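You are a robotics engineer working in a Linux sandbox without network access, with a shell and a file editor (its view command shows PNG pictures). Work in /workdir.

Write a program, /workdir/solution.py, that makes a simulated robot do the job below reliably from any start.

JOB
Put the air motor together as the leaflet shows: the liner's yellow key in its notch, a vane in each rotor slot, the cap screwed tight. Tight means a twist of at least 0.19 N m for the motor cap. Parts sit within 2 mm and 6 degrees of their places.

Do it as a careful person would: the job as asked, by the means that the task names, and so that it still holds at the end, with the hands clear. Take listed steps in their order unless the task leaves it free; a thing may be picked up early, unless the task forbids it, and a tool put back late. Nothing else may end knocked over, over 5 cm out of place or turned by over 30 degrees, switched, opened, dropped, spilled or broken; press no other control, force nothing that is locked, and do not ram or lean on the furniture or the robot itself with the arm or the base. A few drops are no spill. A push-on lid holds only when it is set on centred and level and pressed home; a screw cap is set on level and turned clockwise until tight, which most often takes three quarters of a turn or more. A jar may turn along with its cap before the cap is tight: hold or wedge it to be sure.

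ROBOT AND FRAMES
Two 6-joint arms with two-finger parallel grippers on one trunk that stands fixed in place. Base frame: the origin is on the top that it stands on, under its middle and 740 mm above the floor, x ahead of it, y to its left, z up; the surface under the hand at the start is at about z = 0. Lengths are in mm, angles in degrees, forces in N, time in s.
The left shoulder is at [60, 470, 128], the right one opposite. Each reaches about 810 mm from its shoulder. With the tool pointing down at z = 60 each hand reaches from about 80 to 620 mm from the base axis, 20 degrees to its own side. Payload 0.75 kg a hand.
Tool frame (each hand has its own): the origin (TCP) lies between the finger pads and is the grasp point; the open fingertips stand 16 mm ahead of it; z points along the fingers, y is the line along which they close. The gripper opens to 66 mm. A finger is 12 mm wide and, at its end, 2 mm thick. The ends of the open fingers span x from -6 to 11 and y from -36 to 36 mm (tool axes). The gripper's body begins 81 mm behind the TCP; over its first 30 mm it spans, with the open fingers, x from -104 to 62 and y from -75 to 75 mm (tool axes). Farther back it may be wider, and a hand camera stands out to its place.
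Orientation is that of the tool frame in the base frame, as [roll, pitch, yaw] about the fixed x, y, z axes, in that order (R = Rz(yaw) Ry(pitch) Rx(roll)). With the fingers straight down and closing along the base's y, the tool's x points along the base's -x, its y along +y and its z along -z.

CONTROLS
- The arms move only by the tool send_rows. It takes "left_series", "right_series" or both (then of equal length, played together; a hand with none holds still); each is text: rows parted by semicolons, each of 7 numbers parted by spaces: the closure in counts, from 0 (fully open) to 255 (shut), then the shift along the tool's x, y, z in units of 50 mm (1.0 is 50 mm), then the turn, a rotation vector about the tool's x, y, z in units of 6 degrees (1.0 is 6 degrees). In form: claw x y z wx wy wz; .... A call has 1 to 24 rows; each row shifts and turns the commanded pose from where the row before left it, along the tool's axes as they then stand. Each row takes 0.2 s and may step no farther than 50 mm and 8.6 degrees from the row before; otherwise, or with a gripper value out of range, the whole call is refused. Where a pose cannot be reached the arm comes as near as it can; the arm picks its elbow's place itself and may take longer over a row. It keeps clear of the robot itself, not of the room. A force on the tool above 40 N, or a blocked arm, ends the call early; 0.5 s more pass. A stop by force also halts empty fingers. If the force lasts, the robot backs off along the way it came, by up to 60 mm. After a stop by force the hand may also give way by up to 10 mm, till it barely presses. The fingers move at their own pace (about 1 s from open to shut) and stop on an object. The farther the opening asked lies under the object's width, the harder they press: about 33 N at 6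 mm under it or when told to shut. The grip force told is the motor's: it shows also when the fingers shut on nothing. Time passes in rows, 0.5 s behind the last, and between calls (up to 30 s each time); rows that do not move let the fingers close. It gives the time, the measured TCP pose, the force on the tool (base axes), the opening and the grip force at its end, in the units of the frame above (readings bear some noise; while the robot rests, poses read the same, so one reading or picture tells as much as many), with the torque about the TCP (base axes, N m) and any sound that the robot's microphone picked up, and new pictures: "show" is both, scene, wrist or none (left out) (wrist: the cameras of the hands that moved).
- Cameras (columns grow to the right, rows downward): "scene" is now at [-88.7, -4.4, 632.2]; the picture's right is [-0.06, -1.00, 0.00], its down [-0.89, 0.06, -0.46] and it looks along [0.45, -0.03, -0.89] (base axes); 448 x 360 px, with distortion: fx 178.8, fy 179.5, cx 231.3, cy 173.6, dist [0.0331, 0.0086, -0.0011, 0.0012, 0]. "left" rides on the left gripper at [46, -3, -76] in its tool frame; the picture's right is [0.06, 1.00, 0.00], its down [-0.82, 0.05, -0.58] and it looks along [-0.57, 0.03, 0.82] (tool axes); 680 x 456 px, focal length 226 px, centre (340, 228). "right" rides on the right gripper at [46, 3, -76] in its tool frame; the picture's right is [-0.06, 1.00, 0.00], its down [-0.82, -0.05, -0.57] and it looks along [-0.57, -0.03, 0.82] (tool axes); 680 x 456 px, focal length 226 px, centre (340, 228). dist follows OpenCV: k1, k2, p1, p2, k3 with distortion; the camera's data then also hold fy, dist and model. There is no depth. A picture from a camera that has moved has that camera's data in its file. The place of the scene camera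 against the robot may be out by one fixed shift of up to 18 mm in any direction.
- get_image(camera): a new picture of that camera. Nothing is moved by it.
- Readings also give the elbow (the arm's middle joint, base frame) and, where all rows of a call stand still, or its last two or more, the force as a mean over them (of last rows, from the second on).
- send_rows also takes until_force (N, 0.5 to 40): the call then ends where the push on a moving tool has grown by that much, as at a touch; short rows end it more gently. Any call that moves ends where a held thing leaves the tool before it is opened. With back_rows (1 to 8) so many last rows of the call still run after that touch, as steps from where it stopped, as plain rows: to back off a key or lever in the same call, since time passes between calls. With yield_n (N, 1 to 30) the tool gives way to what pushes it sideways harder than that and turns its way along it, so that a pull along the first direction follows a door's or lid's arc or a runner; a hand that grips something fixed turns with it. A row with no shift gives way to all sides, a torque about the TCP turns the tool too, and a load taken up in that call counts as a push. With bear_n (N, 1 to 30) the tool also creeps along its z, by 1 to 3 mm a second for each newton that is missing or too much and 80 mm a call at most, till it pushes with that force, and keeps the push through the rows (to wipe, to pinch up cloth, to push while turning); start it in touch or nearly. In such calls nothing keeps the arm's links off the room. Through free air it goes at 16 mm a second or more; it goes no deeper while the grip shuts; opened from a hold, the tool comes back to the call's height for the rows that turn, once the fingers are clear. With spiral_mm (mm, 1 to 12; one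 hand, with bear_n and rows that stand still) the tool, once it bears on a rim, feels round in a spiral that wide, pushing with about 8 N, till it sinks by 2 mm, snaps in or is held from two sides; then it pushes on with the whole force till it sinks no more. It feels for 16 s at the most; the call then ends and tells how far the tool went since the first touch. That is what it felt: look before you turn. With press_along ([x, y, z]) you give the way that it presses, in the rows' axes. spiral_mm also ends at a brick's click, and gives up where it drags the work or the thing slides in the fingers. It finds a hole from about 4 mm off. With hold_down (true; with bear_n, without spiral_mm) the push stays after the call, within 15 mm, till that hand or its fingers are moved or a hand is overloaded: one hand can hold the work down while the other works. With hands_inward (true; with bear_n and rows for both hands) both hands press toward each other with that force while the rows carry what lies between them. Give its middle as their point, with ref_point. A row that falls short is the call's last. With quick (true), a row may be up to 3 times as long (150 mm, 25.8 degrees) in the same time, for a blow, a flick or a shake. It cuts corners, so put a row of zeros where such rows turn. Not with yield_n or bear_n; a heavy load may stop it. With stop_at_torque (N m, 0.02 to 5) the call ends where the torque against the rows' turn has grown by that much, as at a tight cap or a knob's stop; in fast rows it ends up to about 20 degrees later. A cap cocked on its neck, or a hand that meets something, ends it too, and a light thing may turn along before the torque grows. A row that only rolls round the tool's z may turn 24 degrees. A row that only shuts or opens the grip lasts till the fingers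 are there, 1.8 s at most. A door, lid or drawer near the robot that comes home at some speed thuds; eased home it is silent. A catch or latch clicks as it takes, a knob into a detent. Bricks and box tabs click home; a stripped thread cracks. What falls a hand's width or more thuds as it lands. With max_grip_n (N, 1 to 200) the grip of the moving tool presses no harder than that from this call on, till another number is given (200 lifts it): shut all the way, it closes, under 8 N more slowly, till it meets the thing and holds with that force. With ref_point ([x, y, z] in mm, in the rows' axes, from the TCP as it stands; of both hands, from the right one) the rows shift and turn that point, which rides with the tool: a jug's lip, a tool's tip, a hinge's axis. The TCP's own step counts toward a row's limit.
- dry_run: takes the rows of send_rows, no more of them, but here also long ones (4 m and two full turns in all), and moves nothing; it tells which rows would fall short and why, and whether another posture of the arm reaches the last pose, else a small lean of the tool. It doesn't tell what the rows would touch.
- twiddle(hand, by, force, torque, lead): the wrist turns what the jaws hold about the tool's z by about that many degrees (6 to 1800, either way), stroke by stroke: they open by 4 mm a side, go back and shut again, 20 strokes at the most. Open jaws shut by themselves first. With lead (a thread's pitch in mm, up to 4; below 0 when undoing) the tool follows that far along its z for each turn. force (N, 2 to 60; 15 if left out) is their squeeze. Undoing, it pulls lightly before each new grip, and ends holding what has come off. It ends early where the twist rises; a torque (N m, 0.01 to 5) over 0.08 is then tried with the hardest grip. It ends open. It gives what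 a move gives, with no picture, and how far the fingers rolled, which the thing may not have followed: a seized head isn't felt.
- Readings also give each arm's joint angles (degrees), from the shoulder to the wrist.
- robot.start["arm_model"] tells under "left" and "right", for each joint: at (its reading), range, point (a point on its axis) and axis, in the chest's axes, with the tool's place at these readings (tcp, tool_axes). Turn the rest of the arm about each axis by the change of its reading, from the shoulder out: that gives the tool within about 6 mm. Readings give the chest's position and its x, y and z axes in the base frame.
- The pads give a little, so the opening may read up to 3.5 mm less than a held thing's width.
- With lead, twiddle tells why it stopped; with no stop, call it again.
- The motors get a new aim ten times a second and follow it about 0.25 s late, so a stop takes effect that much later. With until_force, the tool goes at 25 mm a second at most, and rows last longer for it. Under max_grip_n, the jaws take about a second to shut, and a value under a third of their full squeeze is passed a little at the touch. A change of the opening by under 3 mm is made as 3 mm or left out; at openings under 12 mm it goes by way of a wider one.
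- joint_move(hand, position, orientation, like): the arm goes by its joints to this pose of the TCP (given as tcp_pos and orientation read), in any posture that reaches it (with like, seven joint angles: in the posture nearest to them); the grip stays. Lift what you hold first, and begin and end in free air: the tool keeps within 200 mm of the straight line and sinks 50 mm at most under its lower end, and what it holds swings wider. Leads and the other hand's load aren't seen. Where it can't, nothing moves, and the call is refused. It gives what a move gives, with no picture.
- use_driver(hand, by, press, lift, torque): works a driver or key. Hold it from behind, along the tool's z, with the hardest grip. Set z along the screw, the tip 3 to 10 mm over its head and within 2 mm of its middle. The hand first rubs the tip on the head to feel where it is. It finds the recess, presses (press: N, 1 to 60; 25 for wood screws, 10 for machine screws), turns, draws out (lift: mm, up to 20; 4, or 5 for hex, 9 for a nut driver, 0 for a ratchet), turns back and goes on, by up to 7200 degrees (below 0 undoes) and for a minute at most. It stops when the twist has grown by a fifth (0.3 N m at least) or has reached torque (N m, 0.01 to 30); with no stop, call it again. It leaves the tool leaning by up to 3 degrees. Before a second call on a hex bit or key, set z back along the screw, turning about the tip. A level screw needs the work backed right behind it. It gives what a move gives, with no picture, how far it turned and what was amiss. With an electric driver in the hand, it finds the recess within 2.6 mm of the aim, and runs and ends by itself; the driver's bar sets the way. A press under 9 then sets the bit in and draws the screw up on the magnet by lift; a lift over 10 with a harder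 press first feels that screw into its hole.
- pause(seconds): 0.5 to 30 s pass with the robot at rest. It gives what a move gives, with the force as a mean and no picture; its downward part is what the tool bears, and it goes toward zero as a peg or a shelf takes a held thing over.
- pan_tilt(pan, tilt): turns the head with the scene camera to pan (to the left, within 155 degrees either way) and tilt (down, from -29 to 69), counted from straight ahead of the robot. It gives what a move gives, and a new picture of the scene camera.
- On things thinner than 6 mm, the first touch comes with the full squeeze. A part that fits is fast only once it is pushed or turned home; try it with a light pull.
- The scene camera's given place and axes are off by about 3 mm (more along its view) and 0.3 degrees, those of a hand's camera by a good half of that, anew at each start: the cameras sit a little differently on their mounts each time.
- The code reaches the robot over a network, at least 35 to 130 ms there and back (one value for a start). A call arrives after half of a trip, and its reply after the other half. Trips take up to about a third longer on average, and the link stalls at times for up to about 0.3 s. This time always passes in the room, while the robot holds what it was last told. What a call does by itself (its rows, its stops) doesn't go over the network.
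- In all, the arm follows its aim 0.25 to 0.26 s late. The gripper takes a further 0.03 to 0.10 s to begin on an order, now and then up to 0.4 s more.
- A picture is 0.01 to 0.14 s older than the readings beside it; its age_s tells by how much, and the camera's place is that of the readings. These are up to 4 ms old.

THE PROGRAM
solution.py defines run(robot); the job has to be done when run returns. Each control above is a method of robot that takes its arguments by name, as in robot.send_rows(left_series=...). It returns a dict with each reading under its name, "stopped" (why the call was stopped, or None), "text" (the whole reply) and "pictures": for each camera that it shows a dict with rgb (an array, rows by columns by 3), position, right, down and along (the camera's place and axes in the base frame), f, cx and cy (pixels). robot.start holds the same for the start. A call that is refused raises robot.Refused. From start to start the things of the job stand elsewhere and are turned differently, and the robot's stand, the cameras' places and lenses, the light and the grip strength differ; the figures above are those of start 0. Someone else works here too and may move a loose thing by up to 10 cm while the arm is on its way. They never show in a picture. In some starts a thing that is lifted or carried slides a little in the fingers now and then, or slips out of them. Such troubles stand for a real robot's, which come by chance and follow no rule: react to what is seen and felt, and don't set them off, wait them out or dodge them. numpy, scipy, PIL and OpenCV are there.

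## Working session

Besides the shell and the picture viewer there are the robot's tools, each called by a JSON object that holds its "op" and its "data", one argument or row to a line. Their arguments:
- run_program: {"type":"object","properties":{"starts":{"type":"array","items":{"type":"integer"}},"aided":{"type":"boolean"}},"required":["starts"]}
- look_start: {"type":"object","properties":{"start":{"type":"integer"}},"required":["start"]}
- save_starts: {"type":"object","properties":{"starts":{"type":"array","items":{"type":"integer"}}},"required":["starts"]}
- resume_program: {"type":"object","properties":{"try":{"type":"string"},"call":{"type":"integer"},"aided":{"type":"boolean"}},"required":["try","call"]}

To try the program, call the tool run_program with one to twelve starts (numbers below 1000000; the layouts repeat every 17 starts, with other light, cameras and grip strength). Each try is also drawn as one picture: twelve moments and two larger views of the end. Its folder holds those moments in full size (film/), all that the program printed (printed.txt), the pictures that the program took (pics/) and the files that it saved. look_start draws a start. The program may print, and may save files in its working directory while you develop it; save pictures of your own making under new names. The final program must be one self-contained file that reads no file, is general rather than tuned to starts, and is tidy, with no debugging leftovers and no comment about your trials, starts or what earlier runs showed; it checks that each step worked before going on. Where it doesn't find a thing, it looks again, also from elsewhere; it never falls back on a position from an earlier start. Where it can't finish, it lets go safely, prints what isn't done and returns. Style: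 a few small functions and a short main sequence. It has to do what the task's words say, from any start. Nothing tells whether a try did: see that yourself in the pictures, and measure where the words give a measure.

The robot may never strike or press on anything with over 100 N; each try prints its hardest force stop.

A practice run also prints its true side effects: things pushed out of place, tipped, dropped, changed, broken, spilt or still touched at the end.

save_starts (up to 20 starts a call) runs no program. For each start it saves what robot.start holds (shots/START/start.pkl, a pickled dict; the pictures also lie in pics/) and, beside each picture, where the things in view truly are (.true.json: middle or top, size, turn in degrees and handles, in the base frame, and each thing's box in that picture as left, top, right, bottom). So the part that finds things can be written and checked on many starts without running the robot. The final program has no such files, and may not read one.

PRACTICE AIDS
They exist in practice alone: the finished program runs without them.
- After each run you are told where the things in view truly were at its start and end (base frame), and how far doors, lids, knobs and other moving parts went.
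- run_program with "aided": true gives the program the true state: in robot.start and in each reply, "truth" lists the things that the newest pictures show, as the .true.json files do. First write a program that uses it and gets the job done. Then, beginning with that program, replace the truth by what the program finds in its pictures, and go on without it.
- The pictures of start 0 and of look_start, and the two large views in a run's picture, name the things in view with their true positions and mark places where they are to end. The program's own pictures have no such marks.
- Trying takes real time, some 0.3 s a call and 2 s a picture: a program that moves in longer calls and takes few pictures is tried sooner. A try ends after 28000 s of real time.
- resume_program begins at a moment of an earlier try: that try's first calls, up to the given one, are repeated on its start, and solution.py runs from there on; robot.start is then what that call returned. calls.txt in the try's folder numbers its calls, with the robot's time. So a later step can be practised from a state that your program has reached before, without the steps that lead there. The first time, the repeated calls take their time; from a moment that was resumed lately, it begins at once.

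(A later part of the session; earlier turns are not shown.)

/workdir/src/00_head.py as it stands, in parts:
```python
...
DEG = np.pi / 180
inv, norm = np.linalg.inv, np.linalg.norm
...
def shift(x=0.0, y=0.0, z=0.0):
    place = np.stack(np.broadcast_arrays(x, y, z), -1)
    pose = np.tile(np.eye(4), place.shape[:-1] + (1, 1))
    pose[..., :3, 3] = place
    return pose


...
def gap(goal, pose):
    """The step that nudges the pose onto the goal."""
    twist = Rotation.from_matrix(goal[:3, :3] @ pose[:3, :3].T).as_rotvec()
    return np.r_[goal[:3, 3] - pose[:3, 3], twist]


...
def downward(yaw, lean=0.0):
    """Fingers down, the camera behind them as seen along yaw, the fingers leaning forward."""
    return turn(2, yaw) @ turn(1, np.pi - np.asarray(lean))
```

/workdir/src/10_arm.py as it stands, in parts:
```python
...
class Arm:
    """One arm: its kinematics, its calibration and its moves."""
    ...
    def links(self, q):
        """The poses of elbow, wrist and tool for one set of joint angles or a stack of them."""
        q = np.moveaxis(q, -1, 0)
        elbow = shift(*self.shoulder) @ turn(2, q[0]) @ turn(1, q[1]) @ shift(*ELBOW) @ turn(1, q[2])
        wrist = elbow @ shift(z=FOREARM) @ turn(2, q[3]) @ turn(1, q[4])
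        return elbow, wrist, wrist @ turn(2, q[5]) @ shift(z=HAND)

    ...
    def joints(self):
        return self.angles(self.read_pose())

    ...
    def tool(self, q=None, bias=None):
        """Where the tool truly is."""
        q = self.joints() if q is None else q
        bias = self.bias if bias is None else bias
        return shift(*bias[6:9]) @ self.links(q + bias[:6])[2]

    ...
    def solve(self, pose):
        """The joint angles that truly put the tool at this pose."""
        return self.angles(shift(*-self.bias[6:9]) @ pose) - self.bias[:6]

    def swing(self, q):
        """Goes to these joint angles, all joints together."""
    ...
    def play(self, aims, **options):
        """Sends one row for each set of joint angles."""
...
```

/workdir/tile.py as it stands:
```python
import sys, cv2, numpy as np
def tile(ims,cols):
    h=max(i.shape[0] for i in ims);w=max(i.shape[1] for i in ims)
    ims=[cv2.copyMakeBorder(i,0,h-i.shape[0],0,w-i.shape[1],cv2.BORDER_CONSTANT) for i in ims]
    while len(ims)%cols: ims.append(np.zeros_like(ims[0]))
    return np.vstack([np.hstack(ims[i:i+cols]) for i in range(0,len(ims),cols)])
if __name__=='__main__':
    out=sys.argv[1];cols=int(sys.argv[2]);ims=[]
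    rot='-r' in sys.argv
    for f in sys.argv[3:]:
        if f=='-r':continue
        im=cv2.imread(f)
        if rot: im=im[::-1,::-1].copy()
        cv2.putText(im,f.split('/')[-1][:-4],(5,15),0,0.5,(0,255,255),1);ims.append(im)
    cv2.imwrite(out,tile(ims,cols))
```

```bash
cd /workdir; head -56 runs/012_start3/printed.txt
```

```text
left (300, 30, 125)
B [  5.96   3.81 -16.8 ] [-0.07 -0.76  0.1 ] lag [ 0.12 -0.21 -0.27 -0.07 -0.28  0.02]
step [ 3.5  1.4 -8.4] [-0.09 -1.21  0.  ] lag [ 0.13 -0.31 -0.76 -0.08 -0.14  0.14]
step [ 1.56  0.97 -4.5 ] [-0.14 -1.29  0.01] lag [ 0.21 -0.31 -0.7  -0.13 -0.29  0.21]
step [ 0.25 -0.59 -2.5 ] [-0.09 -1.21  0.  ] lag [ 0.08 -0.3  -0.65 -0.09 -0.25  0.09]
step [-0.61 -0.92 -1.9 ] [-0.08 -0.98  0.  ] lag [-0.   -0.28 -0.57 -0.08 -0.13  0.  ]
step [-2.04 -0.82 -1.9 ] [-0.16 -0.71  0.  ] lag [-0.03 -0.47 -0.07 -0.16 -0.18 -0.01]
step [-2.18 -0.86 -1.7 ] [-0.11 -0.62  0.  ] lag [-0.11 -0.72  0.51 -0.11 -0.41 -0.1 ]
slide [-2.08 -0.69  1.2 ] [-0.11 -0.62  0.  ] lag [-0.09 -0.7   0.49 -0.11 -0.41 -0.08]
slide [-1.68 -0.79  3.9 ] [-0.11 -0.62  0.  ] lag [-0.1  -0.6   0.39 -0.11 -0.4  -0.09]
left (300, 250, 75)
B [  3.45   6.15 -21.4 ] [-0.07 -0.07  0.  ] lag [ 0.6  -0.02  0.33 -0.08 -0.37  0.64]
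step [  1.47   1.21 -16.1 ] [-0.07 -0.07  0.1 ] lag [ 0.44  0.01  0.23 -0.08 -0.3   0.37]
step [  0.29   0.27 -11.3 ] [-0.07 -0.07  0.1 ] lag [ 0.41 -0.01  0.29 -0.08 -0.35  0.35]
step [ 0.14 -0.01 -6.5 ] [-0.07 -0.07  0.1 ] lag [ 0.39  0.02  0.3  -0.08 -0.39  0.33]
step [-0.02 -0.42 -2.9 ] [-0.07 -0.07  0.1 ] lag [ 0.31 -0.02  0.28 -0.09 -0.33  0.26]
step [-0.25 -0.77 -1.3 ] [-0.07 -0.07  0.1 ] lag [ 0.21 -0.07  0.31 -0.09 -0.31  0.15]
step [ 0.6 -0.8 -0.2] [-0.07 -0.07  0.1 ] lag [ 0.11  0.    0.12 -0.09 -0.19  0.05]
slide [ 1.16 -0.97  3.6 ] [-0.08 -0.21  0.1 ] lag [ 0.09 -0.07  0.03 -0.09 -0.17  0.03]
slide [ 0.81 -0.88  6.2 ] [-0.07 -0.07  0.1 ] lag [ 0.1  -0.    0.04 -0.09 -0.1   0.04]
left (280, -60, 125)
B [  6.45   4.58 -16.4 ] [ 0.09 -0.6   0.06] lag [ 0.14  0.03 -0.57  0.1  -0.06  0.07]
step [ 4.59  0.37 -6.1 ] [ 0.04 -1.35 -0.16] lag [ 0.05 -0.14 -1.12  0.03 -0.11  0.21]
step [ 1.64  0.29 -3.2 ] [ 0.04 -1.35 -0.06] lag [ 0.06 -0.12 -1.12  0.07 -0.12  0.1 ]
step [ 0.69  0.36 -1.5 ] [ 0.04 -1.35 -0.06] lag [ 0.09 -0.11 -1.17  0.06 -0.09  0.14]
step [-0.35  0.47 -0.8 ] [ 0.1  -1.23 -0.02] lag [ 0.1  -0.15 -1.11  0.11  0.03  0.12]
step [-0.48  0.41  0.6 ] [ 0.04 -1.35 -0.06] lag [ 0.15 -0.35 -0.92  0.03 -0.11  0.21]
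step [-1.22  0.18  0.5 ] [ 0.1  -1.23 -0.12] lag [ 0.14 -0.49 -0.6   0.07 -0.17  0.24]
slide [-2.9 -0.2 -0. ] [ 0.15 -0.79 -0.04] lag [ 0.06 -0.44 -0.12  0.19 -0.23  0.04]
slide [-3.68  0.01  0.5 ] [ 0.15 -0.48 -0.  ] lag [ 0.08 -0.32  0.08  0.18 -0.23  0.01]
left (230, 60, 125)
B [  3.87   4.89 -20.  ] [-0.06 -0.31  0.  ] lag [ 0.27 -0.24  0.36 -0.06 -0.43  0.28]
step [  1.74   2.09 -14.1 ] [-0.05 -0.41  0.  ] lag [ 0.31 -0.26  0.22 -0.05 -0.37  0.32]
step [ 1.12  0.08 -9.4 ] [-0.06 -0.31  0.  ] lag [ 0.24 -0.09  0.01 -0.06 -0.24  0.25]
step [-0.47 -0.35 -5.2 ] [-0.06 -0.31  0.  ] lag [ 0.19 -0.23  0.33 -0.06 -0.41  0.2 ]
step [ 0.24 -0.21 -1.9 ] [-0.06 -0.31  0.  ] lag [ 0.18 -0.18  0.12 -0.06 -0.25  0.19]
step [ 0.33 -0.25 -1.5 ] [-0.05 -0.41  0.  ] lag [ 0.15 -0.18  0.22 -0.05 -0.45  0.16]
step [ 0.02 -0.22 -0.2 ] [-0.05 -0.41  0.  ] lag [ 0.13 -0.22  0.18 -0.05 -0.37  0.14]
slide [ 0.02 -0.22  3.1 ] [-0.05 -0.41  0.  ] lag [ 0.13 -0.24  0.14 -0.05 -0.32  0.14]
slide [ 0.11 -0.26  5.4 ] [-0.06 -0.31  0.  ] lag [ 0.13 -0.12  0.11 -0.06 -0.29  0.15]
right (300, 30, 125)
B [  6.24   4.43 -17.1 ] [-0.05 -0.94 -0.2 ] lag [ 0.18 -0.29 -0.08 -0.04 -0.57  0.39]
step [ 4.49  2.   -9.3 ] [-0.04 -1.39 -0.11] lag [ 0.23 -0.16 -0.83 -0.03 -0.4   0.34]
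step [ 1.6   0.42 -3.7 ] [-0.04 -1.39 -0.11] lag [ 0.2  -0.19 -0.97 -0.04 -0.23  0.31]
step [ 0.08  0.27 -2.3 ] [-0.09 -1.3  -0.11] lag [ 0.23 -0.22 -0.82 -0.08 -0.26  0.34]
step [-0.45  0.21 -2.3 ] [-0.05 -1.17 -0.11] lag [ 0.23 -0.2  -0.63 -0.04 -0.33  0.33]
step [-1.42 -0.32 -1.6 ] [-0.05 -0.94 -0.1 ] lag [ 0.18 -0.31 -0.36 -0.05 -0.27  0.29]
step [-1.73 -0.38 -1.2 ] [-0.01 -0.81 -0.1 ] lag [ 0.14 -0.48  0.01 -0.01 -0.33  0.24]
slide [-1.73 -0.38  2.2 ] [-0.01 -0.81 -0.1 ] lag [ 0.14 -0.5  -0.04 -0.01 -0.26  0.24]
slide [-1.5  -0.59  4.6 ] [-0.01 -0.81 -0.1 ] lag [ 0.12 -0.44 -0.03 -0.02 -0.34  0.22]
right (300, 250, 75)
B [  4.8    3.61 -21.3 ] [ 0.01 -0.28 -0.2 ] lag [ 0.1   0.08  0.18  0.02 -0.54  0.29]
step [  2.39   1.87 -15.  ] [ 0.02 -0.42 -0.2 ] lag [ 0.2   0.   -0.01  0.03 -0.42  0.39]
step [-0.35 -0.09 -9.5 ] [ 0.01 -0.28 -0.2 ] lag [ 0.08 -0.16  0.09  0.02 -0.21  0.27]
step [-0.55 -0.31 -5.7 ] [-0.06 -0.22 -0.2 ] lag [ 0.07 -0.1   0.23 -0.07 -0.34  0.31]
step [-0.2  -0.22 -2.5 ] [ 0.01 -0.28 -0.2 ] lag [ 0.01 -0.18  0.24  0.02 -0.35  0.2 ]
```

```bash
cd /workdir; cat > dev/t1.py <<'E'
import pickle,time
np.set_printoptions(precision=2,suppress=True,linewidth=200)
def trace(*a): pass
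def run(robot):
    for side in ('left','right'):
        A=Arm(robot,side);s=A.sign
        for p,yaw,lean in (((300,30,125),0,0),((300,250,75),0,0),((280,-60,125),-50,25),((230,60,125),-60,0),((270,-90,125),-20,30),((260,-50,125),-100,0)):
            G=shift(p[0],p[1]*s,p[2])@downward(yaw*s*DEG,lean*DEG)
            out=np.r_[G[:2,3]-A.shoulder[:2],0];out/=norm(out);side_=np.cross([0,0,1],out);up=np.array([0,0,1.])
            F=np.array([out,side_,up])
            def show(t):
                e=gap(G,A.tool());print(t,F@e[:3],F@e[3:]/DEG,'lag',(A.aim-A.joints())/DEG)
            q=A.solve(G)
            cone=np.column_stack([(A.links(q+d)[1]-A.links(q)[1])[:3,3] for d in np.eye(6)[:3]*1e-4])/1e-4
            back=lambda *a:A.solve(shift(*-cone@np.array(a)*DEG)@G)
            A.swing(back(1.2,4.3,4.6))
            a=A.aim;b=back(.35,1.2,2.2)
            A.play([a+(b-a)*t for t in (.4,.75,1)]);print(side,p,(F@cone*DEG).ravel());show('B')
            W=np.array([1,1,.3])
            for k in range(4):
                e=gap(G,A.tool())[:3]*(.55,.55,.55,.7)[k]
                d=cone@nnls(cone*W[:,None],e*W)[0]
                A.play([A.solve(shift(*d)@A.tool(A.aim))]);show('step')
            for k in range(2):
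                A.play([A.solve(shift(z=-t)@A.tool(A.aim)) for t in (1.5,3)]);show('slide')
        A.swing(A.solve(shift(330,400*s,250)@downward(0)))
E
cat src/00_head.py src/10_arm.py dev/t1.py > solution.py
```

```text
(no output)
```

{"op": "run_program", "data": {
  "starts": [3]
}}

```text
start 3: the program ran to its end; ended at 106 s after 98 calls; force stops 0; side effects: none; picture: runs/013_start3/film.png
truly, at the start (base frame, mm): slotted rotor middle [165.0, 287.0, 27.0], turned -98.0 degrees; rotor vane middle [274.0, 266.0, 21.0], turned -4.0 degrees; rotor vane middle [271.0, 230.0, 21.0], turned -4.0 degrees; rotor vane middle [268.0, 194.0, 21.0], turned -4.0 degrees; cylinder liner middle [423.0, 28.0, 17.0], turned 101.0 degrees; brass end plate middle [424.0, -190.0, 5.0], turned 179.0 degrees; motor cap middle [132.0, -346.0, 22.0], turned 150.0 degrees; vane block middle [272.0, 246.0, 8.0], turned -94.0 degrees; torch middle [665.0, -470.0, 22.0], turned -105.0 degrees; leaflet middle [635.0, 95.0, 133.0], turned -86.0 degrees; notebook middle [625.0, 480.0, 7.0], turned -84.0 degrees
truly, at the end (base frame, mm): slotted rotor middle [165.0, 287.0, 27.0], turned -98.0 degrees; rotor vane middle [274.0, 266.0, 21.0], turned -4.0 degrees; rotor vane middle [271.0, 230.0, 21.0], turned -4.0 degrees; rotor vane middle [268.0, 194.0, 21.0], turned -4.0 degrees; cylinder liner middle [423.0, 28.0, 17.0], turned 101.0 degrees; brass end plate middle [424.0, -190.0, 5.0], turned 179.0 degrees; motor cap middle [132.0, -346.0, 22.0], turned 150.0 degrees; vane block middle [272.0, 246.0, 8.0], turned -94.0 degrees; notebook middle [625.0, 480.0, 7.0], turned -84.0 degrees; torch middle [665.0, -470.0, 22.0], turned -105.0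 degrees
5 -0.19  0.05]
step [ 1.36  1.43 -1.6 ] [-0.01 -0.94  0.02] lag [ 0.19 -0.24 -0.33 -0.18 -0.33  0.28]
step [0.86 0.79 1.2 ] [-0.04 -1.04  0.12] lag [ 0.21 -0.34 -0.36 -0.17 -0.31  0.18]
step [0.75 0.53 1.4 ] [ 0.05 -1.06  0.07] lag [ 0.21 -0.31 -0.31 -0.12 -0.4   0.26]
slide [-0.95 -0.07  3.  ] [ 0.05 -0.75  0.03] lag [ 0.16 -0.44  0.08 -0.09 -0.37  0.23]
slide [-1.95 -0.27  5.5 ] [-0.01 -0.63 -0.02] lag [ 0.16 -0.55  0.34 -0.17 -0.38  0.31]
right (230, 60, 125) [-0.    3.43 -1.2   7.75 -0.   -0.    0.   -7.75 -5.1 ]
B [  2.02   5.82 -19.6 ] [-0.03 -0.2  -0.2 ] lag [ 0.41 -0.07 -0.08 -0.02 -0.05  0.62]
step [ 1.26  1.39 -8.2 ] [-0.04 -0.3  -0.2 ] lag [ 0.26 -0.09 -0.17 -0.04 -0.04  0.47]
step [ 0.52  0.32 -3.5 ] [-0.03 -0.2  -0.2 ] lag [ 0.21 -0.04 -0.27 -0.03  0.12  0.42]
step [-0.65  0.27 -1.1 ] [-0.03 -0.2  -0.2 ] lag [ 0.23 -0.23 -0.07 -0.03  0.11  0.44]
step [-0.62  0.18 -0.5 ] [-0.03 -0.2  -0.2 ] lag [ 0.24 -0.26  0.08 -0.03 -0.02  0.45]
slide [-0.24 -0.21  2.5 ] [-0.03 -0.2  -0.2 ] lag [ 0.19 -0.19 -0.03 -0.03  0.01  0.4 ]
slide [-0.2 -0.3  4.8] [-0.04 -0.3  -0.2 ] lag [ 0.19 -0.21  0.15 -0.04 -0.24  0.4 ]
right (270, -90, 125) [-1.32  2.94 -0.36  9.31  0.42 -0.05  0.   -9.4  -5.22]
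B [  3.22   3.66 -18.3 ] [-0.4  -0.92  0.35] lag [ 0.12 -0.64  0.58 -0.56 -0.82  0.15]
step [ 1.18  2.26 -8.6 ] [-0.46 -0.85  0.3 ] lag [ 0.21 -0.61  0.61 -0.66 -0.73  0.29]
step [ 1.03  0.39 -3.5 ] [-0.4  -0.92  0.35] lag [ 0.12 -0.59  0.5  -0.58 -0.77  0.16]
step [ 0.54 -0.01 -0.6 ] [-0.36 -1.11  0.24] lag [ 0.1  -0.72  0.58 -0.61 -0.87  0.31]
step [0.15 0.16 0.2 ] [-0.42 -1.05  0.2 ] lag [ 0.15 -0.67  0.49 -0.67 -0.73  0.35]
slide [0.09 0.04 3.9 ] [-0.34 -0.98  0.2 ] lag [ 0.11 -0.66  0.31 -0.55 -0.54  0.21]
slide [-0.82 -0.09  5.3 ] [-0.4  -0.92  0.25] lag [ 0.12 -0.85  0.97 -0.65 -0.91  0.36]
right (260, -50, 125) [-0.    3.43  0.6   9.73 -0.    0.    0.   -9.73 -5.2 ]
B [  5.32   4.83 -20.3 ] [ 0.17 -0.48  0.1 ] lag [ 0.08 -0.62  0.62  0.18 -0.47  0.02]
step [ 2.45  2.55 -8.8 ] [ 0.17 -0.48  0.1 ] lag [ 0.12 -0.59  0.49  0.18 -0.38  0.05]
step [ 1.8   1.44 -2.  ] [ 0.14 -0.62  0.1 ] lag [ 0.17 -0.38 -0.28  0.14  0.04  0.08]
step [ 1.26  0.91 -0.9 ] [ 0.14 -0.62  0.1 ] lag [ 0.19 -0.35 -0.13  0.14 -0.13  0.11]
step [0.73 0.6  1.  ] [ 0.09 -0.53  0.1 ] lag [ 0.25 -0.18 -0.49  0.09  0.14  0.16]
slide [ 0.98 -0.59  5.9 ] [ 0.1  -0.75  0.1 ] lag [ 0.12 -0.34 -0.56  0.1   0.14  0.03]
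slide [ 0.47 -0.67  8.6 ] [ 0.1  -0.75  0.1 ] lag [ 0.11 -0.59 -0.04  0.1  -0.13  0.02]
```

```bash
cd /workdir; head -72 runs/013_start3/printed.txt
```

```text
left (300, 30, 125) [-0.    3.43 -0.56  8.75 -0.    0.    0.   -8.75 -5.21]
B [  3.17   3.51 -21.  ] [-0.06 -0.53  0.  ] lag [ 0.08 -0.39  0.46 -0.06 -0.61  0.08]
step [ 0.34  2.09 -9.2 ] [-0.06 -0.53  0.  ] lag [ 0.13 -0.65  0.85 -0.06 -0.74  0.14]
step [ 0.58  1.28 -3.7 ] [-0.06 -0.53  0.  ] lag [ 0.17 -0.55  0.61 -0.06 -0.59  0.18]
step [ 0.33 -0.64 -1.3 ] [-0.06 -0.53  0.  ] lag [ 0.04 -0.54  0.53 -0.06 -0.52  0.04]
step [ 0.46 -0.82 -0.2 ] [-0.06 -0.53  0.  ] lag [ 0.01 -0.47  0.36 -0.06 -0.43  0.02]
slide [ 0.65 -0.69  3.  ] [-0.06 -0.53  0.  ] lag [ 0.03 -0.43  0.26 -0.06 -0.37  0.03]
slide [-0.3  -0.75  5.4 ] [-0.06 -0.53  0.  ] lag [ 0.02 -0.63  0.72 -0.06 -0.62  0.03]
left (300, 250, 75) [-0.    2.56 -2.65  5.68 -0.   -0.    0.   -5.69 -4.52]
B [ -3.14   2.69 -17.8 ] [-0.01 -0.14  0.  ] lag [ 0.12 -0.06  0.3  -0.01 -0.38  0.13]
step [-1.82  2.13 -8.1 ] [-0.01 -0.14  0.  ] lag [ 0.29 -0.11  0.39 -0.01 -0.42  0.29]
step [-1.23  1.04 -3.  ] [-0.08 -0.21  0.  ] lag [ 0.35 -0.28  0.46 -0.09 -0.39  0.39]
step [ 0.02  0.57 -1.  ] [-0.01 -0.28  0.  ] lag [ 0.32 -0.26  0.36 -0.01 -0.38  0.33]
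step [ 0.49 -0.09  0.  ] [-0.01 -0.28  0.  ] lag [ 0.28 -0.21  0.22 -0.01 -0.3   0.29]
slide [-0.17 -0.56  1.8 ] [-0.08 -0.21  0.  ] lag [ 0.24 -0.15  0.42 -0.09 -0.48  0.29]
slide [ 0.04 -0.64  5.1 ] [-0.08 -0.21  0.  ] lag [ 0.22 -0.14  0.35 -0.09 -0.41  0.27]
left (280, -60, 125) [ 0.44  3.1  -0.95  8.61 -0.16  0.05  0.   -8.62 -5.15]
B [  2.59   3.36 -18.8 ] [ 0.29 -0.33 -0.02] lag [-0.06 -0.11 -0.26  0.34  0.07 -0.08]
step [ 2.19  2.66 -8.3 ] [ 0.21 -0.35  0.14] lag [ 0.09  0.07 -0.6   0.25  0.19 -0.06]
step [ 1.15  0.93 -3.6 ] [ 0.21 -0.35  0.04] lag [ 0.08  0.09 -0.65  0.21  0.21  0.04]
step [ 0.88  0.82 -1.  ] [ 0.24 -0.45  0.14] lag [ 0.1   0.09 -0.74  0.28  0.23 -0.06]
step [0.56 0.31 1.2 ] [ 0.18 -0.57  0.  ] lag [ 0.14 -0.01 -0.73  0.14  0.16  0.16]
slide [-0.21 -0.24  4.7 ] [ 0.04 -0.72  0.12] lag [ 0.11 -0.28 -0.34  0.09 -0.09 -0.04]
slide [-1.32 -0.32  6.7 ] [ 0.06 -0.5   0.16] lag [ 0.08 -0.34 -0.1   0.14 -0.04 -0.12]
left (230, 60, 125) [-0.    3.43 -1.2   7.75  0.    0.    0.   -7.75 -5.1 ]
B [  1.8    4.34 -20.2 ] [-0.17 -0.22 -0.1 ] lag [ 0.29 -0.1   0.1  -0.17 -0.22  0.42]
step [ 0.46  2.41 -8.6 ] [-0.17 -0.22 -0.1 ] lag [ 0.35 -0.19  0.13 -0.17 -0.17  0.48]
step [-0.51  0.86 -4.  ] [-0.19 -0.13 -0.1 ] lag [ 0.32 -0.25  0.26 -0.19 -0.13  0.46]
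step [ 0.56  0.31 -0.2 ] [-0.16 -0.32 -0.1 ] lag [ 0.3  -0.31  0.02 -0.16 -0.04  0.44]
step [ 0.75 -0.53  0.5 ] [-0.15 -0.42 -0.1 ] lag [ 0.22 -0.28 -0.03 -0.15 -0.11  0.35]
slide [ 0.68 -0.71  2.5 ] [-0.16 -0.32 -0.1 ] lag [ 0.2  -0.19  0.03 -0.16 -0.16  0.34]
slide [ 0.47 -0.95  4.3 ] [-0.19 -0.13 -0.1 ] lag [ 0.18 -0.04  0.04 -0.19 -0.12  0.32]
left (270, -90, 125) [ 1.32  2.94 -0.36  9.31 -0.42  0.05  0.   -9.4  -5.22]
B [  3.69   5.56 -19.6 ] [ 0.23 -0.66  0.3 ] lag [ 0.16 -0.4   0.3   0.42 -0.4  -0.37]
step [ 2.62  0.72 -8.8 ] [ 0.23 -0.65  0.2 ] lag [-0.   -0.1  -0.23  0.41 -0.16 -0.34]
step [ 1.49  0.83 -1.6 ] [ 0.21 -0.98  0.25] lag [ 0.04 -0.33 -0.21  0.46 -0.27 -0.41]
step [ 0.6   0.74 -1.5 ] [ 0.25 -0.79  0.25] lag [ 0.07 -0.24 -0.11  0.46 -0.27 -0.37]
step [0.43 0.59 1.3 ] [ 0.21 -0.98  0.25] lag [ 0.12 -0.38 -0.15  0.44 -0.31 -0.34]
slide [-0.62  0.34  2.1 ] [ 0.23 -0.65  0.2 ] lag [ 0.09 -0.38  0.21  0.41 -0.34 -0.33]
slide [-0.91  0.13  5.2 ] [ 0.23 -0.65  0.2 ] lag [ 0.06 -0.46  0.33  0.43 -0.37 -0.38]
left (260, -50, 125) [-0.    3.43  0.6   9.73  0.   -0.    0.   -9.73 -5.2 ]
B [  6.71   5.45 -20.1 ] [-0.04 -0.45  0.1 ] lag [ 0.23  0.11 -0.78 -0.03  0.23  0.12]
step [ 2.84  2.66 -8.  ] [-0.05 -0.67  0.1 ] lag [ 0.25 -0.29 -0.24 -0.05 -0.14  0.14]
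step [ 2.03  0.82 -2.4 ] [ 0.01 -0.94  0.1 ] lag [ 0.19 -0.33 -0.4   0.02 -0.21  0.09]
step [ 0.2   0.24 -1.4 ] [-0.   -0.58  0.1 ] lag [ 0.18 -0.3  -0.18 -0.   -0.1   0.08]
step [-0.31 -0.52  1.1 ] [-0.   -0.58  0.1 ] lag [ 0.12 -0.38 -0.32 -0.    0.12  0.02]
slide [-1.07 -0.55  2.6 ] [-0.04 -0.45  0.1 ] lag [ 0.13 -0.61  0.39 -0.04 -0.23  0.02]
slide [-0.66 -0.6   8.6 ] [-0.02 -0.81  0.1 ] lag [ 0.12 -0.84  0.26 -0.02 -0.22  0.02]
right (300, 30, 125) [-0.    3.43 -0.56  8.75  0.   -0.    0.   -8.75 -5.21]
B [  2.53   4.34 -19.6 ] [-0.07 -0.49 -0.  ] lag [ 0.17 -0.52  0.42 -0.07 -0.39  0.18]
step [ 1.35  2.33 -8.7 ] [-0.07 -0.49  0.1 ] lag [ 0.22 -0.48  0.33 -0.07 -0.35  0.12]
step [ 1.1   0.49 -4.5 ] [-0.02 -0.58  0.1 ] lag [ 0.14 -0.43  0.36 -0.02 -0.51  0.04]
step [ 0.61  0.34 -1.3 ] [-0.06 -0.72  0.1 ] lag [ 0.16 -0.53  0.39 -0.06 -0.58  0.07]
step [0.03 0.36 0.1 ] [-0.06 -0.72  0.1 ] lag [ 0.19 -0.58  0.4  -0.06 -0.54  0.1 ]
slide [-0.26 -0.37  3.6 ] [-0.02 -0.58  0.1 ] lag [ 0.09 -0.55  0.26 -0.03 -0.29 -0.  ]
slide [ 0.15 -0.49  6.1 ] [-0.11 -0.63  0.1 ] lag [ 0.12 -0.49  0.25 -0.11 -0.39  0.03]
right (300, 250, 75) [-0.    2.56 -2.65  5.68  0.    0.    0.   -5.69 -4.52]
B [ -2.84   3.41 -17.2 ] [ 0.01 -0.28  0.1 ] lag [ 0.24 -0.15  0.28  0.02 -0.41  0.13]
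step [-1.7  -0.07 -8.1 ] [-0.06 -0.21  0.1 ] lag [ 0.   -0.14  0.35 -0.07 -0.42 -0.06]
step [-0.28 -0.15 -3.6 ] [-0.06 -0.21  0.1 ] lag [-0.01 -0.06  0.24 -0.07 -0.4  -0.07]
step [ 0.15 -0.14 -1.1 ] [ 0.01 -0.28  0.1 ] lag [-0.05 -0.1   0.18  0.01 -0.36 -0.16]
step [ 1.   -0.24  0.2 ] [-0.06 -0.21  0.1 ] lag [-0.02  0.05 -0.13 -0.07 -0.14 -0.09]
slide [ 0.23 -0.34  3.1 ] [-0.06 -0.21  0.1 ] lag [-0.04 -0.07  0.05 -0.07 -0.19 -0.11]
slide [ 0.15 -0.28  6.4 ] [ 0.01 -0.28  0.1 ] lag [-0.08 -0.16  0.09  0.01 -0.21 -0.18]
right (280, -60, 125) [-0.44  3.1  -0.95  8.61  0.16 -0.05  0.   -8.62 -5.15]
B [  2.45   4.27 -19.2 ] [ 0.02 -0.53  0.38] lag [ 0.07 -0.24  0.06  0.1  -0.4  -0.29]
step [ 2.19  1.77 -8.  ] [-0.09 -0.6   0.14] lag [ 0.13 -0.04 -0.36 -0.15 -0.19  0.05]
step [ 1.36  1.43 -1.6 ] [-0.01 -0.94  0.02] lag [ 0.19 -0.24 -0.33 -0.18 -0.33  0.28]
step [0.86 0.79 1.2 ] [-0.04 -1.04  0.12] lag [ 0.21 -0.34 -0.36 -0.17 -0.31  0.18]
step [0.75 0.53 1.4 ] [ 0.05 -1.06  0.07] lag [ 0.21 -0.31 -0.31 -0.12 -0.4   0.26]
slide [-0.95 -0.07  3.  ] [ 0.05 -0.75  0.03] lag [ 0.16 -0.44  0.08 -0.09 -0.37  0.23]
slide [-1.95 -0.27  5.5 ] [-0.01 -0.63 -0.02] lag [ 0.16 -0.55  0.34 -0.17 -0.38  0.31]
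```

```bash
cd /workdir; python3 - <<'E'
import pickle,numpy as np,cv2
np.set_printoptions(precision=0,suppress=True,linewidth=200)
start,LL,RL=pickle.load(open('runs/006_start3/log.pkl','rb'))
for h,L in (('left',LL),('right',RL)):
    print(np.array([np.median(e['r']['pictures'][h]['rgb'][:160].reshape(-1,3),0) for e in L if h in e['r'].get('pictures',{})]).T)
for s in range(17):
    d=pickle.load(open(f'shots/{s}/start.pkl','rb'));o=[]
    for h in ('left','right'):
        im=d['pictures'][h]['rgb'];p=im[10:60,20:120].astype(float)
        o+=[np.median(im[:100].reshape(-1,3),0),np.median(im[380:440,20:80].reshape(-1,3),0),'%.1f'%(1.48*np.median(np.abs(np.diff(p[...,1],axis=1)))/1.41)]
    print(s,*o)
from tile import tile
cv2.imwrite('view/a.png',tile([cv2.resize(pickle.load(open(f'shots/{s}/start.pkl','rb'))['pictures']['left']['rgb'][::-1,::-1,::-1],None,fx=.56,fy=.56,interpolation=cv2.INTER_AREA) for s in range(17)],5))
E
```

```text
[[134. 122. 133. 125. 135. 108. 131. 121. 147. 133. 139. 142. 143. 132. 132. 131. 136. 135. 110. 136. 135. 133.]
 [132. 120. 131. 123. 132. 107. 130. 119. 145. 131. 137. 139. 141. 130. 130. 129. 134. 133. 109. 134. 133. 131.]
 [131. 119. 130. 122. 131. 107. 129. 118. 143. 129. 135. 138. 140. 130. 130. 129. 134. 131. 108. 132. 133. 130.]]
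[[133. 139. 138. 131. 129. 134. 143. 146. 143. 143. 156. 104. 127. 131. 127. 134. 134. 135.]
 [133. 139. 138. 130. 129. 133. 143. 146. 143. 143. 156. 104. 127. 130. 126. 133. 134. 135.]
 [136. 142. 140. 132. 132. 136. 147. 149. 146. 147. 159. 107. 130. 134. 130. 137. 140. 142.]]
0 [131. 130. 127.] [31. 30. 29.] 1.0 [115. 109. 106.] [28. 25. 23.] 1.0
1 [140. 143. 151.] [27. 27. 28.] 2.1 [141. 137. 146.] [25. 26. 27.] 1.0
2 [113. 121. 131.] [23. 25. 26.] 2.1 [128. 136. 140.] [25. 26. 26.] 1.0
3 [127. 125. 124.] [27. 26. 26.] 2.1 [146. 138. 141.] [33. 32. 33.] 1.0
4 [130. 136. 138.] [24. 26. 26.] 1.0 [153. 161. 168.] [32. 34. 34.] 2.1
5 [135. 143. 142.] [23. 25. 25.] 1.0 [164. 159. 156.] [30. 29. 29.] 1.0
6 [145. 153. 155.] [26. 28. 28.] 2.1 [141. 149. 151.] [26. 28. 28.] 1.0
7 [133. 131. 132.] [24. 23. 23.] 1.0 [135. 135. 138.] [24. 23. 23.] 1.0
8 [153. 157. 153.] [29. 29. 28.] 2.1 [131. 135. 133.] [26. 26. 26.] 2.1
9 [143. 133. 124.] [29. 26. 23.] 1.0 [121. 120. 115.] [21. 21. 19.] 1.0
10 [140. 147. 158.] [24. 25. 27.] 2.1 [185. 184. 197.] [29. 29. 31.] 1.0
11 [118. 130. 144.] [20. 23. 27.] 1.0 [136. 139. 148.] [29. 30. 31.] 1.0
12 [140. 135. 133.] [26. 24. 23.] 2.1 [128. 125. 126.] [22. 22. 22.] 2.1
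13 [134. 139. 142.] [25. 26. 26.] 1.0 [144. 144. 143.] [29. 28. 27.] 1.0
14 [167. 165. 166.] [33. 33. 33.] 4.2 [121. 125. 128.] [24. 24. 24.] 1.0
15 [122. 120. 117.] [29. 28. 27.] 1.0 [141. 135. 132.] [28. 26. 25.] 1.0
16 [127. 122. 113.] [22. 21. 19.] 1.0 [ 93. 101.  98.] [14. 16. 15.] 1.0
```

View /workdir/view/a.png

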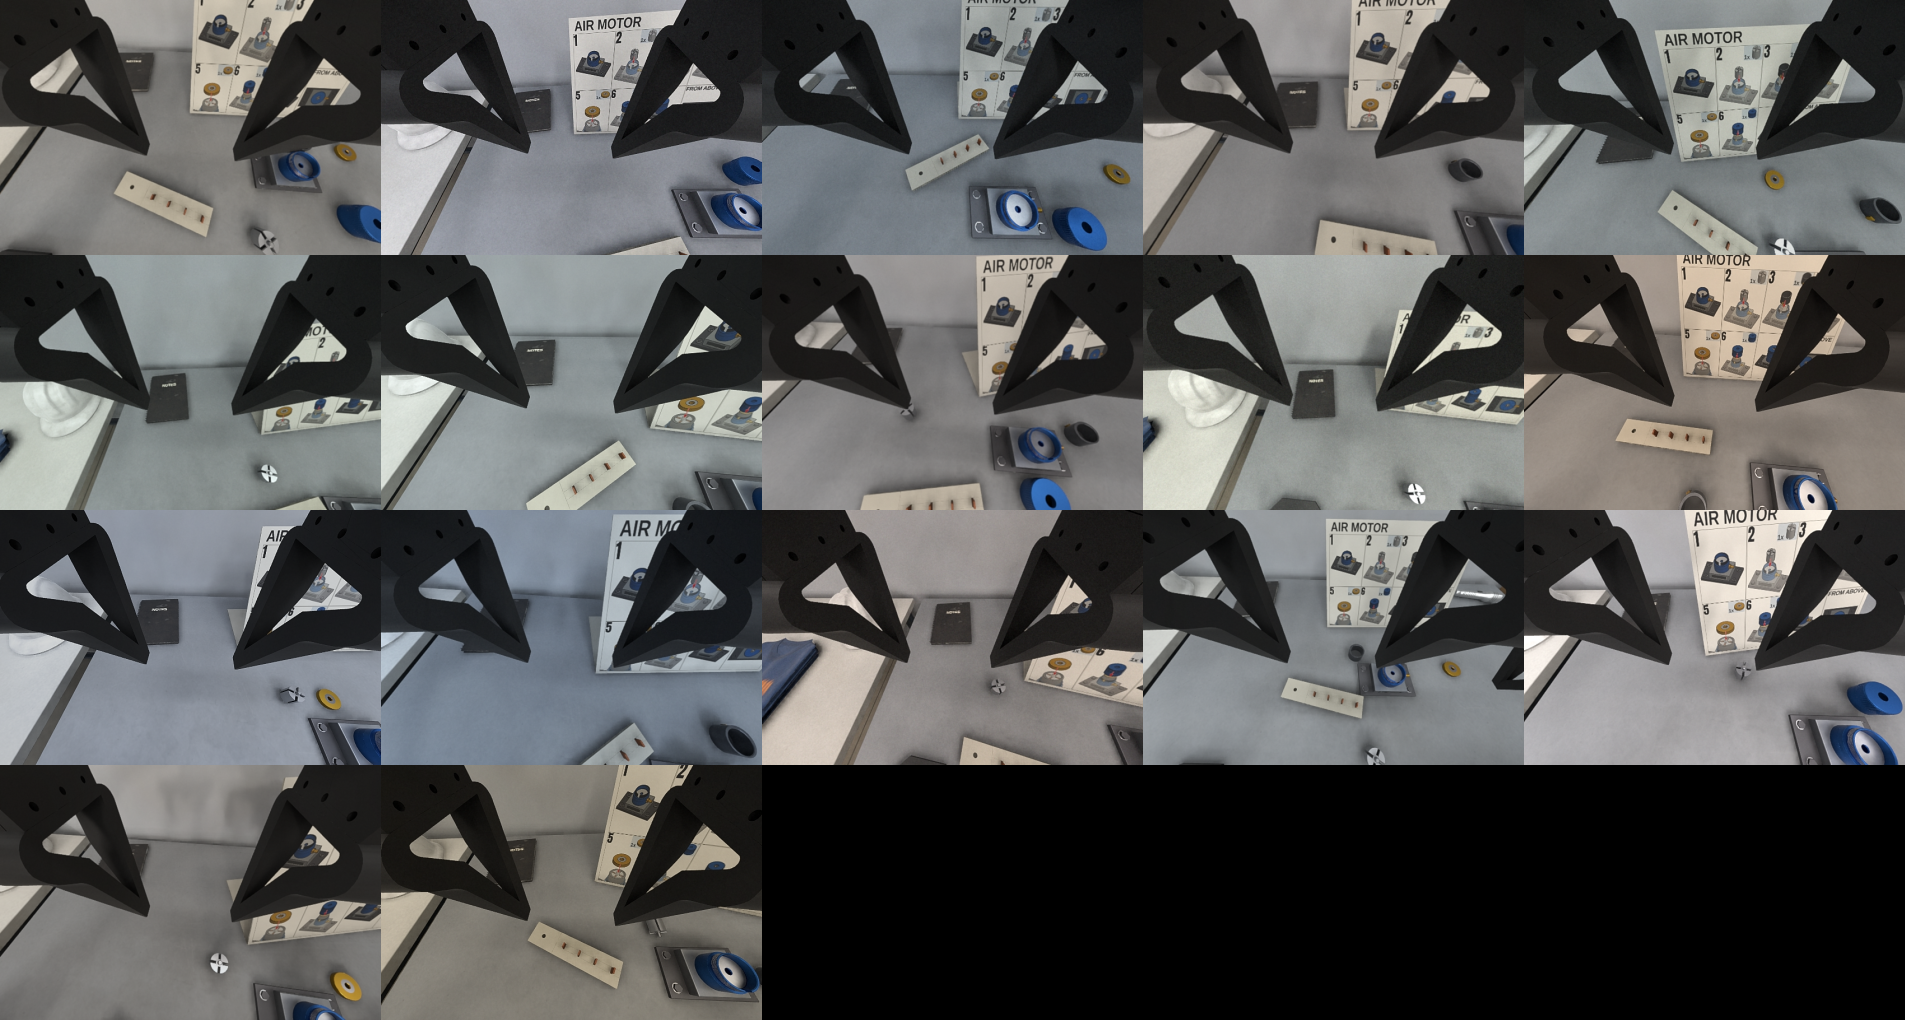

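```bash
cd /workdir; python3 - <<'E'
import pickle,numpy as np
exec(open('src/00_head.py').read());exec(open('src/10_arm.py').read())
np.set_printoptions(precision=2,suppress=True,linewidth=200)
class R: pass
for s in range(17):
    R.start=d=pickle.load(open(f'shots/{s}/start.pkl','rb'));o=[]
    for h in ('left','right'):
        A=Arm(R,h);p=d['pictures'][h];o+=[p['f'],p['cx'],p['cy'],p.get('dist'),A.mount[:3,3],Rotation.from_matrix(A.mount[:3,:3]).as_euler('xyz',True)]
    p=d['pictures']['scene']
    print(s,*o,p['f'],p['cx'],p['cy'])
print(list(p))
E
```

```text
0 226.0 340.0 228.0 None [ 46.27  -3.33 -77.13] [-35.12  -0.04  86.56] 226.0 340.0 228.0 None [ 46.93   2.97 -76.1 ] [-35.08  -0.    93.36] 178.8 231.3 173.6
1 226.0 340.0 228.0 None [ 46.28  -2.13 -77.61] [-35.11   0.04  86.56] 226.0 340.0 228.0 None [ 46.6    2.42 -75.72] [-35.12  -0.02  93.37] 224.6 231.3 173.6
2 226.0 340.0 228.0 None [ 46.87  -2.97 -77.33] [-35.1    0.05  86.6 ] 226.0 340.0 228.0 None [ 46.1    2.99 -75.88] [-35.12  -0.02  93.42] 219.9 231.3 173.6
3 226.0 340.0 228.0 None [ 46.87  -3.48 -77.41] [-35.16   0.07  86.53] 226.0 340.0 228.0 None [ 46.49   3.51 -76.03] [-35.16   0.08  93.41] 206.6 231.3 173.6
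4 226.0 340.0 228.0 None [ 46.57  -2.17 -77.52] [-35.14  -0.01  86.6 ] 226.0 340.0 228.0 None [ 46.5    2.64 -76.08] [-35.07   0.01  93.45] 173.2 231.3 173.6
5 226.0 340.0 228.0 None [ 46.94  -2.33 -77.08] [-35.11  -0.02  86.66] 226.0 340.0 228.0 None [ 46.07   2.69 -76.11] [-35.06  -0.02  93.57] 226.3 231.3 173.6
6 226.0 340.0 228.0 None [ 46.84  -2.46 -76.89] [-35.11   0.07  86.62] 226.0 340.0 228.0 None [ 46.43   2.24 -76.22] [-35.09   0.04  93.41] 200.1 231.3 173.6
7 226.0 340.0 228.0 None [ 46.13  -3.38 -77.41] [-35.    -0.02  86.43] 226.0 340.0 228.0 None [ 46.9    2.61 -75.89] [-35.01  -0.07  93.33] 236.4 231.3 173.6
8 226.0 340.0 228.0 None [ 47.2   -2.63 -77.16] [-35.14  -0.01  86.6 ] 226.0 340.0 228.0 None [ 45.79   2.82 -76.03] [-35.12  -0.03  93.46] 225.6 231.3 173.6
9 226.0 340.0 228.0 None [ 45.93  -3.01 -76.91] [-35.23   0.07  86.57] 226.0 340.0 228.0 None [ 46.97   2.72 -76.03] [-35.23   0.02  93.44] 170.8 231.3 173.6
10 226.0 340.0 228.0 None [ 46.33  -3.16 -77.3 ] [-35.19   0.02  86.55] 226.0 340.0 228.0 None [ 47.2    3.17 -75.92] [-35.17  -0.01  93.44] 196.7 231.3 173.6
11 226.0 340.0 228.0 None [ 46.97  -3.04 -77.42] [-35.13  -0.06  86.58] 226.0 340.0 228.0 None [ 46.     3.47 -76.01] [-35.05  -0.07  93.43] 205.3 231.3 173.6
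12 226.0 340.0 228.0 None [ 46.34  -3.13 -77.09] [-35.11  -0.02  86.61] 226.0 340.0 228.0 None [ 46.59   3.33 -76.02] [-35.08  -0.01  93.43] 199.4 231.3 173.6
13 226.0 340.0 228.0 None [ 46.33  -3.61 -77.01] [-35.11  -0.01  86.46] 226.0 340.0 228.0 None [ 46.83   3.24 -75.73] [-35.07   0.06  93.35] 203.0 231.3 173.6
14 226.0 340.0 228.0 None [ 46.4   -2.64 -76.88] [-35.11  -0.01  86.46] 226.0 340.0 228.0 None [ 46.79   2.45 -76.19] [-35.09   0.03  93.41] 200.5 231.3 173.6
15 226.0 340.0 228.0 None [ 46.77  -2.51 -76.82] [-35.17   0.1   86.59] 226.0 340.0 228.0 None [ 46.33   2.34 -76.  ] [-35.14   0.08  93.37] 233.8 231.3 173.6
16 226.0 340.0 228.0 None [ 46.14  -2.3  -77.4 ] [-35.15  -0.06  86.6 ] 226.0 340.0 228.0 None [ 46.46   2.21 -75.82] [-35.16  -0.05  93.42] 199.7 231.3 173.6
['position', 'right', 'down', 'along', 'f', 'cx', 'cy', 'fy', 'dist', 'model', 'age_s', 'rgb']
```

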